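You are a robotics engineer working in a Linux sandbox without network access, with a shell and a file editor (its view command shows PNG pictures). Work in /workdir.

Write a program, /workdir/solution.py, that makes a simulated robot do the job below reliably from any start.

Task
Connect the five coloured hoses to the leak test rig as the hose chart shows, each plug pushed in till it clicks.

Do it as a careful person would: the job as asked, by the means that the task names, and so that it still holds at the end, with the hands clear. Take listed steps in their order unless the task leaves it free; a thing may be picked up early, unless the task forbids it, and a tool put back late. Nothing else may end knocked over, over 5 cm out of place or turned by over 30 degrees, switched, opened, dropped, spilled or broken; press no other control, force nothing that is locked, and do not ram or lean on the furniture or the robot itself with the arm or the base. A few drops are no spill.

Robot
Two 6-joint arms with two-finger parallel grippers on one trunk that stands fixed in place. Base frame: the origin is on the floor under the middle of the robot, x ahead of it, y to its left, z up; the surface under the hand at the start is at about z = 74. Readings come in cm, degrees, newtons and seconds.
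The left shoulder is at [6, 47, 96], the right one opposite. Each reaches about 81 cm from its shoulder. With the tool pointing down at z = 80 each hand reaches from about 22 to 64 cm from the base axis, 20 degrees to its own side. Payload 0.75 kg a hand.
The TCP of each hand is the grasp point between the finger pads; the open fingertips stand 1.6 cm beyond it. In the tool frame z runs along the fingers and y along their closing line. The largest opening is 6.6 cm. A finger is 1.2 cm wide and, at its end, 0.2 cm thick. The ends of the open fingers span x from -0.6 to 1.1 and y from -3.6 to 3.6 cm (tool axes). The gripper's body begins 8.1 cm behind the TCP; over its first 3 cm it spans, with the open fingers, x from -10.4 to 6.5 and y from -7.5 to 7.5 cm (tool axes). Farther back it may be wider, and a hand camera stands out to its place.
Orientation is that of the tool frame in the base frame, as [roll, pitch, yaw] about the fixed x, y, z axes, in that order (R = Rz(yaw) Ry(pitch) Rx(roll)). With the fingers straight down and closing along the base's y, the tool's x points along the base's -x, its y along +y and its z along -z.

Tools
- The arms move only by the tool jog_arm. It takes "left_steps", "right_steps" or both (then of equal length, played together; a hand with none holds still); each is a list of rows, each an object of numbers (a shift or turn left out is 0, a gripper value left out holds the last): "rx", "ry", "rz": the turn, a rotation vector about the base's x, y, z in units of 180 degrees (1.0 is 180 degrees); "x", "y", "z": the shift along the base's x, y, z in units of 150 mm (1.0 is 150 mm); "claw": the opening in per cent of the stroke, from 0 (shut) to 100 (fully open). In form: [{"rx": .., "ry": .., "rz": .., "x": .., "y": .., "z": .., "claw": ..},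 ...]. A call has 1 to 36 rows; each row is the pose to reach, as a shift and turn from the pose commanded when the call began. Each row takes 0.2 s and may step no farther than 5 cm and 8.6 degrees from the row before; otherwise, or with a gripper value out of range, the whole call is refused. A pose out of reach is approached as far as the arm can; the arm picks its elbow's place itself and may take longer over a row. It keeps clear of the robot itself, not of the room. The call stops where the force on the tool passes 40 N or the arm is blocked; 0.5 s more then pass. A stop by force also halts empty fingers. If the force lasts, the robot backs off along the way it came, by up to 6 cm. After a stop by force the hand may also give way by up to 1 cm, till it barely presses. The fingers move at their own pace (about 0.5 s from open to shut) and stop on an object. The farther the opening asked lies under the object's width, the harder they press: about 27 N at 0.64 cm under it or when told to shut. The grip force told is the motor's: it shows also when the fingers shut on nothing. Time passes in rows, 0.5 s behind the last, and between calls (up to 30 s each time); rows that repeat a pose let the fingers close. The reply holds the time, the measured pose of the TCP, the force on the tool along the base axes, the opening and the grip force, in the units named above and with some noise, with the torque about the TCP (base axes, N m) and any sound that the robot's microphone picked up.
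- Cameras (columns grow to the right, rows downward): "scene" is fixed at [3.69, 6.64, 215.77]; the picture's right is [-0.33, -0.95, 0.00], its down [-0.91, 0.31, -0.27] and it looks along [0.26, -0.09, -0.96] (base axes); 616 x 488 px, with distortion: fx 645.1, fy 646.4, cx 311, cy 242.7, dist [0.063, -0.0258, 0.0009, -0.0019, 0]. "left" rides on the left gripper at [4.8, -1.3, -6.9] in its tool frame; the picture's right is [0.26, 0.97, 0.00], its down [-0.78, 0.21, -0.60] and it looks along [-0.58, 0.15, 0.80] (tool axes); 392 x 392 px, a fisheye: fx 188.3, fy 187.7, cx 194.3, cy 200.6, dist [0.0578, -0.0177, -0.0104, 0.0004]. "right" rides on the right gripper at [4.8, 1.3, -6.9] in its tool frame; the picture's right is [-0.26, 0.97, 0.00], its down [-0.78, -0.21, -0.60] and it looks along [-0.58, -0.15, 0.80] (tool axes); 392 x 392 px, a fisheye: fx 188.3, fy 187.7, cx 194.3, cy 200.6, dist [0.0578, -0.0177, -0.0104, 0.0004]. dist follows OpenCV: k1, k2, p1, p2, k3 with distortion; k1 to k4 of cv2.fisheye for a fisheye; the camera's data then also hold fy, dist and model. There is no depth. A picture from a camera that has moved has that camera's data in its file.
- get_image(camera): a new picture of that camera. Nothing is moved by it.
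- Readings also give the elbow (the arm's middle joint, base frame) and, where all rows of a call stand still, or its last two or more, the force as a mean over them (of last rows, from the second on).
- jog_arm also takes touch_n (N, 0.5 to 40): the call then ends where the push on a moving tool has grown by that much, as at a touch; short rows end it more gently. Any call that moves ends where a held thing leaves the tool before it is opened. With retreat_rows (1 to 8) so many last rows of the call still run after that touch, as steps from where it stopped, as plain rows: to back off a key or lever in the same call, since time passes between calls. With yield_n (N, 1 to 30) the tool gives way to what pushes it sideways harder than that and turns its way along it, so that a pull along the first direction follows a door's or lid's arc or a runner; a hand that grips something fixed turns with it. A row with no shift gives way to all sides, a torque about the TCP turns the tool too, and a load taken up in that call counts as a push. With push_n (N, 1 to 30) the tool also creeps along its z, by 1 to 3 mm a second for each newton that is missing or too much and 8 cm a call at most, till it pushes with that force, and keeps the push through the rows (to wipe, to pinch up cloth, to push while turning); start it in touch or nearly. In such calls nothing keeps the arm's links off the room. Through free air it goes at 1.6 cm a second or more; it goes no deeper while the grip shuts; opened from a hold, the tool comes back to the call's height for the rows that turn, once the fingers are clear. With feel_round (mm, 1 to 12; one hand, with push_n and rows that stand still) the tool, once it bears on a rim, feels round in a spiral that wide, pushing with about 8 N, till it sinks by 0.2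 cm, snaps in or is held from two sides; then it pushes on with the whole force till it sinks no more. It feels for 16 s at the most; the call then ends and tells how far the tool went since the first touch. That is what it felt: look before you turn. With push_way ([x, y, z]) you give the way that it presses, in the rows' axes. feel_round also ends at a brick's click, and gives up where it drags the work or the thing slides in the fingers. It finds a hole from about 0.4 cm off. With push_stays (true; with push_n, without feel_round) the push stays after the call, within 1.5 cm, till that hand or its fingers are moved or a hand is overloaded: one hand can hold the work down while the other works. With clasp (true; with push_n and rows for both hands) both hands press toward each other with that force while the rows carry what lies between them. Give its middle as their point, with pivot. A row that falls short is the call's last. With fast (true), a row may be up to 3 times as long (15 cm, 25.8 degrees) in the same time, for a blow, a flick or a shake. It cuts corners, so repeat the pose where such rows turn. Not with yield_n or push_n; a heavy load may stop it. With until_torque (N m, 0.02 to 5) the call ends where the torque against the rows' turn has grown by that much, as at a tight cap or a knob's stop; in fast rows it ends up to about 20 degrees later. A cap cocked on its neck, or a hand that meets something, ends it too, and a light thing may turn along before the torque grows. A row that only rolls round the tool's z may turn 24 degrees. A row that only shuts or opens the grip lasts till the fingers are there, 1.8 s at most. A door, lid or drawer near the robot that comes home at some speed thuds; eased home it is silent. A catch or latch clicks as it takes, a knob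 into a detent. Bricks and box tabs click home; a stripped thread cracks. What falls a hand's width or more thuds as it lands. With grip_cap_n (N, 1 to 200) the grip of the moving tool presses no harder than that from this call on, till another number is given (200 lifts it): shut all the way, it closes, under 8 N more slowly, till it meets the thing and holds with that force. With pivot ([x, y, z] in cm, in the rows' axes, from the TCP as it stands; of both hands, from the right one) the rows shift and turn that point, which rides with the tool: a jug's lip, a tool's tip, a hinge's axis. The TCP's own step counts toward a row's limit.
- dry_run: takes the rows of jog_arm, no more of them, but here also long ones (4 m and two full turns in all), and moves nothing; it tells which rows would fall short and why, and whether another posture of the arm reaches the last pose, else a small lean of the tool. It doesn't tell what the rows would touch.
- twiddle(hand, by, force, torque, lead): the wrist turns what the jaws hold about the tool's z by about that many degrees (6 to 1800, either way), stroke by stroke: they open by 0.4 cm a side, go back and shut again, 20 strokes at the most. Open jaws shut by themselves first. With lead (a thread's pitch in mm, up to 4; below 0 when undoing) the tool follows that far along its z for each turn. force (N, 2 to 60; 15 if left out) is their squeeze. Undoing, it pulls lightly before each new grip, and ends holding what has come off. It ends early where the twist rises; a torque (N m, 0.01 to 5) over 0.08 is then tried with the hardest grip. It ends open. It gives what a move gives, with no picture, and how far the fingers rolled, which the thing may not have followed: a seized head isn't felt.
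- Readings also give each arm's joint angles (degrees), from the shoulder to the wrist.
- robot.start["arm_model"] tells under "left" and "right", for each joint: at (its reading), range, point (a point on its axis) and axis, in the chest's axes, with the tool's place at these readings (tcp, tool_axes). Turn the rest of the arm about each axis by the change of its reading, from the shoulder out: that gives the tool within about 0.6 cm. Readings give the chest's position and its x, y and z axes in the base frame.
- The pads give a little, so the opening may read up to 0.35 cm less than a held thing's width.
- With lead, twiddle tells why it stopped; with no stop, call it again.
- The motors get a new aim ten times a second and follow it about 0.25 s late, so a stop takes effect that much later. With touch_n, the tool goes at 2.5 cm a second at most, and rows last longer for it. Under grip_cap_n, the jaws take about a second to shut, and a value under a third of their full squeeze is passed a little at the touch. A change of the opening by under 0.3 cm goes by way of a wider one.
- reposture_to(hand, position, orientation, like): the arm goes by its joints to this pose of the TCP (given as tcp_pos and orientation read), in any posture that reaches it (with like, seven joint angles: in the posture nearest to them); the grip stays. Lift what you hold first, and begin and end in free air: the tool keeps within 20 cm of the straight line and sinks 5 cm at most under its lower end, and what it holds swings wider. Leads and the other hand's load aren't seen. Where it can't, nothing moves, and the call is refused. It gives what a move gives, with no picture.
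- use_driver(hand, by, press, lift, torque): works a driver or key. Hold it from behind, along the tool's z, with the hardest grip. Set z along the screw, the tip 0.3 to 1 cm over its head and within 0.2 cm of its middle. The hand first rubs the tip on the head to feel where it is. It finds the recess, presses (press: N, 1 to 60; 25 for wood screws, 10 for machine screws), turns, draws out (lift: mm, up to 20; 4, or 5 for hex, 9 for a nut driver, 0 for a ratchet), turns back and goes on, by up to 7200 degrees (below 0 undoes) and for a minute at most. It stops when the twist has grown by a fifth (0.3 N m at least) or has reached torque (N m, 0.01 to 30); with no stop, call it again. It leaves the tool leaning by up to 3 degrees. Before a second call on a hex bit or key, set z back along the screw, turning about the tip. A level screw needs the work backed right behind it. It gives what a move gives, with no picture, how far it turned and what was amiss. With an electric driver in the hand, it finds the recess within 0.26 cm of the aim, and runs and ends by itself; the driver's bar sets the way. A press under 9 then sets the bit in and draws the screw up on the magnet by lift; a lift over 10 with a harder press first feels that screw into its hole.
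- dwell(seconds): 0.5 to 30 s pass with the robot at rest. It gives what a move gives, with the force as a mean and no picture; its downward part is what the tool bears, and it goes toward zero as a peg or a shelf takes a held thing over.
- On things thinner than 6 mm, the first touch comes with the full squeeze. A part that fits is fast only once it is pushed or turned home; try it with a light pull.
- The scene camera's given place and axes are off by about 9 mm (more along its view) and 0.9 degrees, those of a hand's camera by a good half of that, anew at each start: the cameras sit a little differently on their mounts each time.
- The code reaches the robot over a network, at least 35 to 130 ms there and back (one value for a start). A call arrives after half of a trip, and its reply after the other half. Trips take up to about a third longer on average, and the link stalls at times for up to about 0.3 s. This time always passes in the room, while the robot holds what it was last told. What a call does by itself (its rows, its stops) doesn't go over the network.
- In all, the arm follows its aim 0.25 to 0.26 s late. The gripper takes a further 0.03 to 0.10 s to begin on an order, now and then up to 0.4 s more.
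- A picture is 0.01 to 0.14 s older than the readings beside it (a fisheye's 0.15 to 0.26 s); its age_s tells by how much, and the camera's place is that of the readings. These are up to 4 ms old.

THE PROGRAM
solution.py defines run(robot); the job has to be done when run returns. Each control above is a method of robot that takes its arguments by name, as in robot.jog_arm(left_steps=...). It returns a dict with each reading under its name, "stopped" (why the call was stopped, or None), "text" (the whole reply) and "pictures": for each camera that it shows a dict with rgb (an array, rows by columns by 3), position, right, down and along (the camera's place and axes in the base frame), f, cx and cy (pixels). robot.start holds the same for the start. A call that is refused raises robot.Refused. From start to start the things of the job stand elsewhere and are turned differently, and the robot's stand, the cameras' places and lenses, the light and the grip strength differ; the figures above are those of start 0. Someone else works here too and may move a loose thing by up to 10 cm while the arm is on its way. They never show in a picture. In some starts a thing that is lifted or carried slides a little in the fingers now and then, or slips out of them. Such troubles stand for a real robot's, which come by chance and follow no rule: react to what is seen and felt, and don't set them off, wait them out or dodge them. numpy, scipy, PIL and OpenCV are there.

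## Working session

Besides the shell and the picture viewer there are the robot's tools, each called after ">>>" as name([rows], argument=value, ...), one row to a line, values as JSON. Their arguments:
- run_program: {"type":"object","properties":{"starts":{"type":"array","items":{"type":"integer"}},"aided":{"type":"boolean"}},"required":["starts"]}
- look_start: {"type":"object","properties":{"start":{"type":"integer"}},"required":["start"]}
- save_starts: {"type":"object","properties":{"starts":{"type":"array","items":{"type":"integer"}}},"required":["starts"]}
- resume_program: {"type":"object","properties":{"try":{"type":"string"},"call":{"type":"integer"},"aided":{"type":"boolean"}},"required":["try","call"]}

Start 0 reads:
clock: 0.0
left_tcp_pos: [32.87, 13.08, 102.27]
left_orientation: [179.0, -0.7, 179.9]
left_force: [1.1, -0.1, -0.8]
left_ft_torque: [0.0, 0.01, -0.03]
left_opening: 6.59
left_grip_force: 0.0
left_joint angles: [51.6, 15.4, 0.0, 76.7, 0.0, 89.2, 51.4]
left_elbow: [14.51, 36.21, 123.31]
right_tcp_pos: [31.29, -16.46, 105.56]
right_orientation: [-179.2, -0.7, -179.7]
right_force: [0.0, 0.8, -0.2]
right_ft_torque: [-0.02, -0.02, -0.03]
right_opening: 6.59
right_grip_force: 0.1
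right_joint angles: [50.4, 8.0, 0.0, 80.8, 0.1, 92.4, 50.0]
right_elbow: [12.42, -39.29, 124.91]
chest position: [0.0, 0.01, 96.0]
chest axes: [[1.0, -0.0002, 0.0], [0.0002, 1.0, 0.0], [0.0, 0.0, 1.0]]
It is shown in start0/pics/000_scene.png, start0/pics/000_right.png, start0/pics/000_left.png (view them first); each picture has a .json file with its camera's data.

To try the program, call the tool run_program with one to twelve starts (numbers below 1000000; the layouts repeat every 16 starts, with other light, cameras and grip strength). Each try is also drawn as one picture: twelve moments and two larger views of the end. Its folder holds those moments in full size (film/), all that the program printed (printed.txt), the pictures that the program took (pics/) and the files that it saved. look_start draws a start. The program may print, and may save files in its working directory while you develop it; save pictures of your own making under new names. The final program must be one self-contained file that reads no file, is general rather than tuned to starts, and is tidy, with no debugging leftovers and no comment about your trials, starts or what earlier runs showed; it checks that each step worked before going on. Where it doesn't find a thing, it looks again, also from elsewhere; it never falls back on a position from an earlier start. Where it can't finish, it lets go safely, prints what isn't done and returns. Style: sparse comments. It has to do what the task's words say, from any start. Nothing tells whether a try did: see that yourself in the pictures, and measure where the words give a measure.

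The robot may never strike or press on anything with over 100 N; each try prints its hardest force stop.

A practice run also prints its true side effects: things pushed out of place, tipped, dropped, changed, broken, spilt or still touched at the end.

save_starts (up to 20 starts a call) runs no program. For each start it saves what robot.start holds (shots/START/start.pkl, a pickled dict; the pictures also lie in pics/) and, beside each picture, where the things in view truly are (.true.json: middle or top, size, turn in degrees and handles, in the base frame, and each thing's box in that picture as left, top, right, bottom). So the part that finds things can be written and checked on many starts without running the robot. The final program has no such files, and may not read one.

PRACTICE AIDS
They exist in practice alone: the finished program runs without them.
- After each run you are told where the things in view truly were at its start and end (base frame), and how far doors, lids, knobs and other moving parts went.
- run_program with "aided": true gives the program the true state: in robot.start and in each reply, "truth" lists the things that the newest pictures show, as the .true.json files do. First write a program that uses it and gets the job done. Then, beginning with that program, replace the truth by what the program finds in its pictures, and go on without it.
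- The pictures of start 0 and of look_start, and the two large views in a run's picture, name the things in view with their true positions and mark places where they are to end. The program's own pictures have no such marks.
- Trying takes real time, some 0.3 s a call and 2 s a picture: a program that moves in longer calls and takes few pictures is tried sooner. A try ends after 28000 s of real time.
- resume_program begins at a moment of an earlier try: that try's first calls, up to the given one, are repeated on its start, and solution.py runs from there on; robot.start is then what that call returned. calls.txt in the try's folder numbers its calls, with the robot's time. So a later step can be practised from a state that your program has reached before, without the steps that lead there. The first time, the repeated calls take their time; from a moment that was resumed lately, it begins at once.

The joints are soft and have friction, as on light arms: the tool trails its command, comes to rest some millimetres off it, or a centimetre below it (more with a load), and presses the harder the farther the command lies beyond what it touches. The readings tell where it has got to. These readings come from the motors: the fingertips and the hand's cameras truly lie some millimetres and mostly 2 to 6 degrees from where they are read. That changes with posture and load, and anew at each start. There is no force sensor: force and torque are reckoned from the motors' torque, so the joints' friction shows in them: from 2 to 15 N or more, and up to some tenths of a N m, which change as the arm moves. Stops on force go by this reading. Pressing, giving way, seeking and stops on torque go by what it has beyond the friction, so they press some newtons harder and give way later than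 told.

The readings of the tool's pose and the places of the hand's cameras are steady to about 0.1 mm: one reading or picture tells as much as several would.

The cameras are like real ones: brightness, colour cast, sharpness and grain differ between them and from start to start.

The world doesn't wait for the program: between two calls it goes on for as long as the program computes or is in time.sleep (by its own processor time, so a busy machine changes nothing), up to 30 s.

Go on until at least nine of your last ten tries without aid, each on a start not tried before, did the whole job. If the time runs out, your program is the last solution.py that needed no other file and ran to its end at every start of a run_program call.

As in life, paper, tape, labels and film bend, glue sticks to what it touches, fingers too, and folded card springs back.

```bash
cd /workdir; ls -laR . | head -50; cat start0/pics/*.json; nproc; free -g; python3 -c "import cv2, numpy, scipy; print(cv2.__version__, numpy.__version__, scipy.__version__)"; python3 --version; pip list 2>/dev/null
```

```text
.:
total 16
drwxr-xr-x  4 agent agent 4096 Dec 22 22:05 .
drwxr-xr-x 22 root  root  4096 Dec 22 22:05 ..
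drwxr-xr-x  2 agent agent 4096 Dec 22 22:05 pics
drwxr-xr-x  3 agent agent 4096 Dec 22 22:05 start0

./pics:
total 8
drwxr-xr-x 2 agent agent 4096 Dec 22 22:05 .
drwxr-xr-x 4 agent agent 4096 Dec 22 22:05 ..

./start0:
total 12
drwxr-xr-x 3 agent agent 4096 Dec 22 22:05 .
drwxr-xr-x 4 agent agent 4096 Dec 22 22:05 ..
drwxr-xr-x 2 agent agent 4096 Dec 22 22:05 pics

./start0/pics:
total 884
drwxr-xr-x 2 agent agent   4096 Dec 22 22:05 .
drwxr-xr-x 3 agent agent   4096 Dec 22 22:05 ..
-rw-r--r-- 1 agent agent    272 Jan  1  1970 000_left.json
-rw-r--r-- 1 agent agent 226604 Jan  1  1970 000_left.png
-rw-r--r-- 1 agent agent    274 Jan  1  1970 000_right.json
-rw-r--r-- 1 agent agent 232254 Jan  1  1970 000_right.png
-rw-r--r-- 1 agent agent    272 Jan  1  1970 000_scene.json
-rw-r--r-- 1 agent agent 419124 Jan  1  1970 000_scene.png
{"position": [28.21, 11.69, 109.23], "right": [-0.2527, 0.9673, 0.0208], "down": [0.7846, 0.1923, 0.5895], "along": [0.5662, 0.1653, -0.8075], "f": 188.3, "cx": 194.3, "cy": 200.6, "fy": 187.7, "dist": [0.0578, -0.0177, -0.0104, 0.0004], "model": "fisheye", "age_s": 0.22}{"position": [26.47, -15.14, 112.51], "right": [0.2514, 0.9677, -0.017], "down": [0.7847, -0.1936, 0.5889], "along": [0.5667, -0.1613, -0.808], "f": 188.3, "cx": 194.3, "cy": 200.6, "fy": 187.7, "dist": [0.0578, -0.0177, -0.0104, 0.0004], "model": "fisheye", "age_s": 0.175}{"position": [3.69, 6.64, 215.77], "right": [-0.3263, -0.9453, 0.0], "down": [-0.9098, 0.314, -0.2715], "along": [0.2566, -0.0886, -0.9624], "f": 645.1, "cx": 311.0, "cy": 242.7, "fy": 646.4, "dist": [0.063, -0.0258, 0.0009, -0.0019, 0], "model": "radial", "age_s": 0.128}2
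               total        used        free      shared  buff/cache   available
Mem:               3           0           3           0           0           3
Swap:              0           0           0
4.12.0 2.3.5 1.16.1
Python 3.13.15
```

View /workdir/start0/pics/000_scene.png

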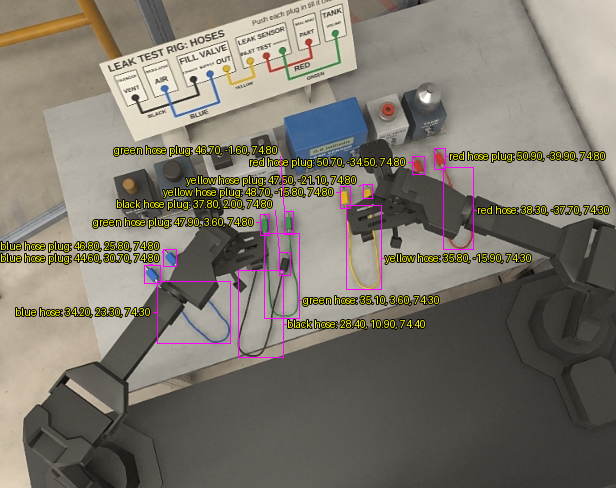

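View /workdir/start0/pics/000_right.png

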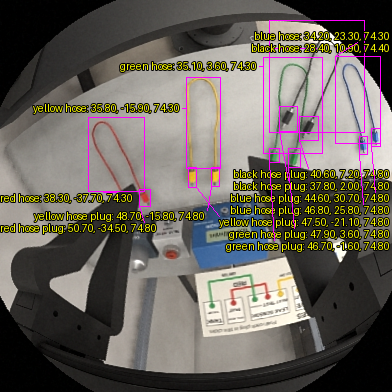

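View /workdir/start0/pics/000_left.png

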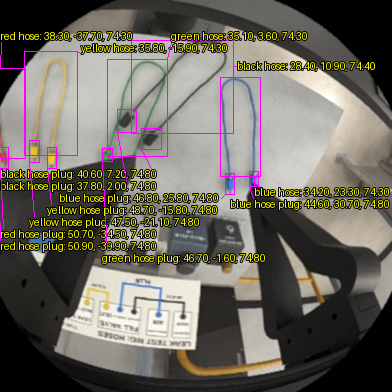

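>>> save_starts(starts=[0,1,2,3,4,5,6,7,8,9,10,11,12,13,14,15])

```text
shots/0: start.pkl, pics/000_scene.true.json, pics/000_right.true.json, pics/000_left.true.json
shots/1: start.pkl, pics/000_scene.true.json, pics/000_right.true.json, pics/000_left.true.json
shots/2: start.pkl, pics/000_scene.true.json, pics/000_right.true.json, pics/000_left.true.json
shots/3: start.pkl, pics/000_scene.true.json, pics/000_right.true.json, pics/000_left.true.json
shots/4: start.pkl, pics/000_scene.true.json, pics/000_right.true.json, pics/000_left.true.json
shots/5: start.pkl, pics/000_scene.true.json, pics/000_right.true.json, pics/000_left.true.json
shots/6: start.pkl, pics/000_scene.true.json, pics/000_right.true.json, pics/000_left.true.json
shots/7: start.pkl, pics/000_scene.true.json, pics/000_right.true.json, pics/000_left.true.json
shots/8: start.pkl, pics/000_scene.true.json, pics/000_right.true.json, pics/000_left.true.json
shots/9: start.pkl, pics/000_scene.true.json, pics/000_right.true.json, pics/000_left.true.json
shots/10: start.pkl, pics/000_scene.true.json, pics/000_right.true.json, pics/000_left.true.json
shots/11: start.pkl, pics/000_scene.true.json, pics/000_right.true.json, pics/000_left.true.json
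shots/12: start.pkl, pics/000_scene.true.json, pics/000_right.true.json, pics/000_left.true.json
shots/13: start.pkl, pics/000_scene.true.json, pics/000_right.true.json, pics/000_left.true.json
shots/14: start.pkl, pics/000_scene.true.json, pics/000_right.true.json, pics/000_left.true.json
shots/15: start.pkl, pics/000_scene.true.json, pics/000_right.true.json, pics/000_left.true.json
```

```bash
cd /workdir; ls shots/0/pics; cat shots/0/pics/000_scene.true.json; echo; python3 -c "
import pickle
d=pickle.load(open('shots/0/start.pkl','rb'))
for k,v in d.items():
    if k=='pictures':
        for c,p in v.items(): print(c,{a:(b.shape if a=='rgb' else b) for a,b in p.items()})
    else: print(k,repr(v))
"
```

```text
000_left.json
000_left.png
000_left.true.json
000_right.json
000_right.png
000_right.true.json
000_scene.json
000_scene.png
000_scene.true.json
{"time_s": 0.0, "things": [{"name": "black hose", "centre": [28.4, 10.9, 74.4], "corners": [[38.6, 8.3, 74.8], [22.7, 16.8, 74.2], [20.5, 12.9, 74.2], [35.8, 3.2, 74.8]], "top_z": 74.8, "box": [238, 270, 283, 357]}, {"name": "black hose plug", "centre": [40.6, 7.2, 74.8], "size": [1.8, 1.6, 5.0], "yaw": -120.0, "tilt": 90, "foot_top_z": [74.0, 75.6]}, {"name": "black hose plug", "centre": [37.8, 2.0, 74.8], "size": [1.8, 1.6, 5.0], "yaw": -122.0, "tilt": 90, "foot_top_z": [74.0, 75.6], "box": [279, 252, 290, 275]}, {"name": "blue hose", "centre": [34.2, 23.3, 74.3], "corners": [[44.6, 24.8, 74.8], [42.5, 29.8, 74.8], [26.0, 21.8, 74.2], [27.3, 18.0, 74.2]], "top_z": 74.8, "box": [157, 281, 230, 343]}, {"name": "blue hose plug", "centre": [44.6, 30.7, 74.8], "size": [1.8, 1.6, 5.0], "yaw": -67.0, "tilt": 90, "foot_top_z": [74.0, 75.6], "box": [144, 265, 160, 283]}, {"name": "blue hose plug", "centre": [46.8, 25.8, 74.8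], "size": [1.8, 1.6, 5.0], "yaw": -67.0, "tilt": 90, "foot_top_z": [74.0, 75.6], "box": [163, 249, 176, 266]}, {"name": "yellow hose", "centre": [35.8, -15.9, 74.3], "corners": [[46.4, -15.3, 74.8], [28.0, -12.7, 74.2], [27.1, -16.2, 74.2], [45.3, -20.6, 74.8]], "top_z": 74.8, "box": [346, 205, 381, 289]}, {"name": "yellow hose plug", "centre": [48.7, -15.8, 74.8], "size": [1.8, 1.6, 5.0], "yaw": -102.0, "tilt": 90, "foot_top_z": [74.0, 75.6], "box": [340, 186, 350, 208]}, {"name": "yellow hose plug", "centre": [47.5, -21.1, 74.8], "size": [1.8, 1.6, 5.0], "yaw": -102.0, "tilt": 90, "foot_top_z": [74.0, 75.6], "box": [363, 184, 372, 198]}, {"name": "red hose", "centre": [38.3, -37.7, 74.3], "corners": [[48.6, -40.0, 74.8], [48.4, -34.6, 74.8], [29.8, -35.9, 74.2], [30.7, -40.1, 74.2]], "top_z": 74.8, "box": [443, 167, 473, 249]}, {"name": "red hose plug", "centre": [50.7, -34.5, 74.8], "size": [1.8, 1.6, 5.0], "yaw": -88.0, "tilt": 90, "foot_top_z": [74.0, 75.6], "box": [412, 156, 424, 174]}, {"name": "red hose plug", "centre": [50.9, -39.9, 74.8], "size": [1.8, 1.6, 5.0], "yaw": -88.0, "tilt": 90, "foot_top_z": [74.0, 75.6], "box": [434, 148, 445, 169]}, {"name": "green hose", "centre": [35.1, 3.6, 74.3], "corners": [[45.7, 4.2, 74.8], [27.9, 7.4, 74.2], [26.8, 2.9, 74.2], [44.5, -1.1, 74.8]], "top_z": 74.8, "box": [264, 233, 299, 318]}, {"name": "green hose plug", "centre": [47.9, 3.6, 74.8], "size": [1.8, 1.6, 5.0], "yaw": -103.0, "tilt": 90, "foot_top_z": [74.0, 75.6], "box": [260, 214, 269, 235]}, {"name": "green hose plug", "centre": [46.7, -1.6, 74.8], "size": [1.8, 1.6, 5.0], "yaw": -104.0, "tilt": 90, "foot_top_z": [74.0, 75.6], "box": [284, 211, 293, 234]}]}
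stopped None
text 'clock: 0.0\nleft_tcp_pos: [32.87, 13.08, 102.27]\nleft_orientation: [179.0, -0.7, 179.9]\nleft_force: [1.1, -0.1, -0.8]\nleft_ft_torque: [0.0, 0.01, -0.03]\nleft_opening: 6.59\nleft_grip_force: 0.0\nleft_joint angles: [51.6, 15.4, 0.0, 76.7, 0.0, 89.2, 51.4]\nleft_elbow: [14.51, 36.21, 123.31]\nright_tcp_pos: [31.29, -16.46, 105.56]\nright_orientation: [-179.2, -0.7, -179.7]\nright_force: [0.0, 0.8, -0.2]\nright_ft_torque: [-0.02, -0.02, -0.03]\nright_opening: 6.59\nright_grip_force: 0.1\nright_joint angles: [50.4, 8.0, 0.0, 80.8, 0.1, 92.4, 50.0]\nright_elbow: [12.42, -39.29, 124.91]\nchest position: [0.0, 0.01, 96.0]\nchest axes: [[1.0, -0.0002, 0.0], [0.0002, 1.0, 0.0], [0.0, 0.0, 1.0]]'
clock 0.0
left_tcp_pos [32.87, 13.08, 102.27]
left_orientation [179.0, -0.7, 179.9]
left_force [1.1, -0.1, -0.8]
left_ft_torque [0.0, 0.01, -0.03]
left_opening 6.59
left_grip_force 0.0
left_joint angles [51.6, 15.4, 0.0, 76.7, 0.0, 89.2, 51.4]
left_elbow [14.51, 36.21, 123.31]
right_tcp_pos [31.29, -16.46, 105.56]
right_orientation [-179.2, -0.7, -179.7]
right_force [0.0, 0.8, -0.2]
right_ft_torque [-0.02, -0.02, -0.03]
right_opening 6.59
right_grip_force 0.1
right_joint angles [50.4, 8.0, 0.0, 80.8, 0.1, 92.4, 50.0]
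right_elbow [12.42, -39.29, 124.91]
chest position [0.0, 0.01, 96.0]
chest axes [[1.0, -0.0002, 0.0], [0.0002, 1.0, 0.0], [0.0, 0.0, 1.0]]
scene {'position': array([  3.69,   6.64, 215.77]), 'right': array([-0.3263, -0.9453,  0.    ]), 'down': array([-0.9098,  0.314 , -0.2715]), 'along': array([ 0.2566, -0.0886, -0.9624]), 'f': 645.1, 'cx': 311.0, 'cy': 242.7, 'fy': 646.4, 'dist': array([ 0.063 , -0.0258,  0.0009, -0.0019,  0.    ]), 'model': 'radial', 'age_s': 0.128, 'rgb': (488, 616, 3)}
right {'position': array([ 26.47, -15.14, 112.51]), 'right': array([ 0.2514,  0.9677, -0.017 ]), 'down': array([ 0.7847, -0.1936,  0.5889]), 'along': array([ 0.5667, -0.1613, -0.808 ]), 'f': 188.3, 'cx': 194.3, 'cy': 200.6, 'fy': 187.7, 'dist': array([ 0.0578, -0.0177, -0.0104,  0.0004]), 'model': 'fisheye', 'age_s': 0.175, 'rgb': (392, 392, 3)}
left {'position': array([ 28.21,  11.69, 109.23]), 'right': array([-0.2527,  0.9673,  0.0208]), 'down': array([0.7846, 0.1923, 0.5895]), 'along': array([ 0.5662,  0.1653, -0.8075]), 'f': 188.3, 'cx': 194.3, 'cy': 200.6, 'fy': 187.7, 'dist': array([ 0.0578, -0.0177, -0.0104,  0.0004]), 'model': 'fisheye', 'age_s': 0.22, 'rgb': (392, 392, 3)}
arm_model {'left': {'at': [51.6, 15.44, 0.0, 76.65, 0.01, 89.18, 51.42], 'range': [[-175.0, 175.0], [-104.0, 70.0], [0.0, 0.0], [2.0, 178.0], [-175.0, 175.0], [-105.0, 126.0], [-175.0, 175.0]], 'point': [[6.0, 47.0, -4.8], [6.0, 47.0, 0.0], [6.0, 47.0, 0.0], [14.53, 36.24, 27.33], [26.94, 20.58, 26.6], [33.15, 12.75, 26.24], [33.01, 12.93, 15.76]], 'axis': [[0.0, 0.0, -1.0], [0.7837, 0.6212, 0.0], [0.0, 0.0, 0.0], [0.7837, 0.6212, 0.0], [-0.6208, 0.7831, 0.0365], [0.7837, 0.6212, -0.0001], [0.0138, -0.0173, 0.9998]], 'slides': [False, False, False, False, False, False, False], 'tcp': [32.88, 13.09, 6.27], 'tool_axes':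 [[-0.9999, 0.0022, 0.0131], [0.0024, 0.9998, 0.0173], [-0.013, 0.0173, -0.9998]]}, 'right': {'at': [50.38, 7.96, 0.0, 80.81, 0.06, 92.36, 50.04], 'range': [[-175.0, 175.0], [-104.0, 70.0], [0.0, 0.0], [2.0, 178.0], [-175.0, 175.0], [-105.0, 126.0], [-175.0, 175.0]], 'point': [[6.0, -47.0, -4.81], [6.0, -47.0, 0.0], [6.0, -47.0, 0.0], [12.41, -39.26, 28.89], [25.16, -23.85, 29.31], [31.54, -16.15, 29.53], [31.4, -16.31, 19.06]], 'axis': [[0.0, 0.0, 1.0], [-0.7703, 0.6377, 0.0], [0.0, 0.0, 0.0], [-0.7703, 0.6377, 0.0], [0.6376, 0.7701, 0.0214], [-0.7703, 0.6377, 0.001], [-0.0134, -0.0146, -0.9998]], 'slides': [False, False, False, False, False, False, False], 'tcp': [31.28, -16.44, 9.56], 'tool_axes': [[-0.9999, -0.0051, 0.0126], [-0.0053, 0.9999, -0.0145], [-0.0126, -0.0146, -0.9998]]}}
```

```bash
cd /workdir; mkdir -p v; python3 -c "
import cv2, numpy as np
for g in range(4):
    ims=[cv2.resize(cv2.imread(f'shots/{i}/pics/000_scene.png'),None,fx=1.5,fy=1.5,interpolation=cv2.INTER_CUBIC) for i in range(4*g,4*g+4)]
    cv2.imwrite(f'v/m{g}.png',np.vstack([np.hstack(ims[:2]),np.hstack(ims[2:])]))
im=cv2.imread('shots/0/pics/000_scene.png')[0:380,80:500]
cv2.imwrite('v/a.png',cv2.resize(im,None,fx=3.5,fy=3.5,interpolation=cv2.INTER_CUBIC))
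"
```

```text
(no output)
```

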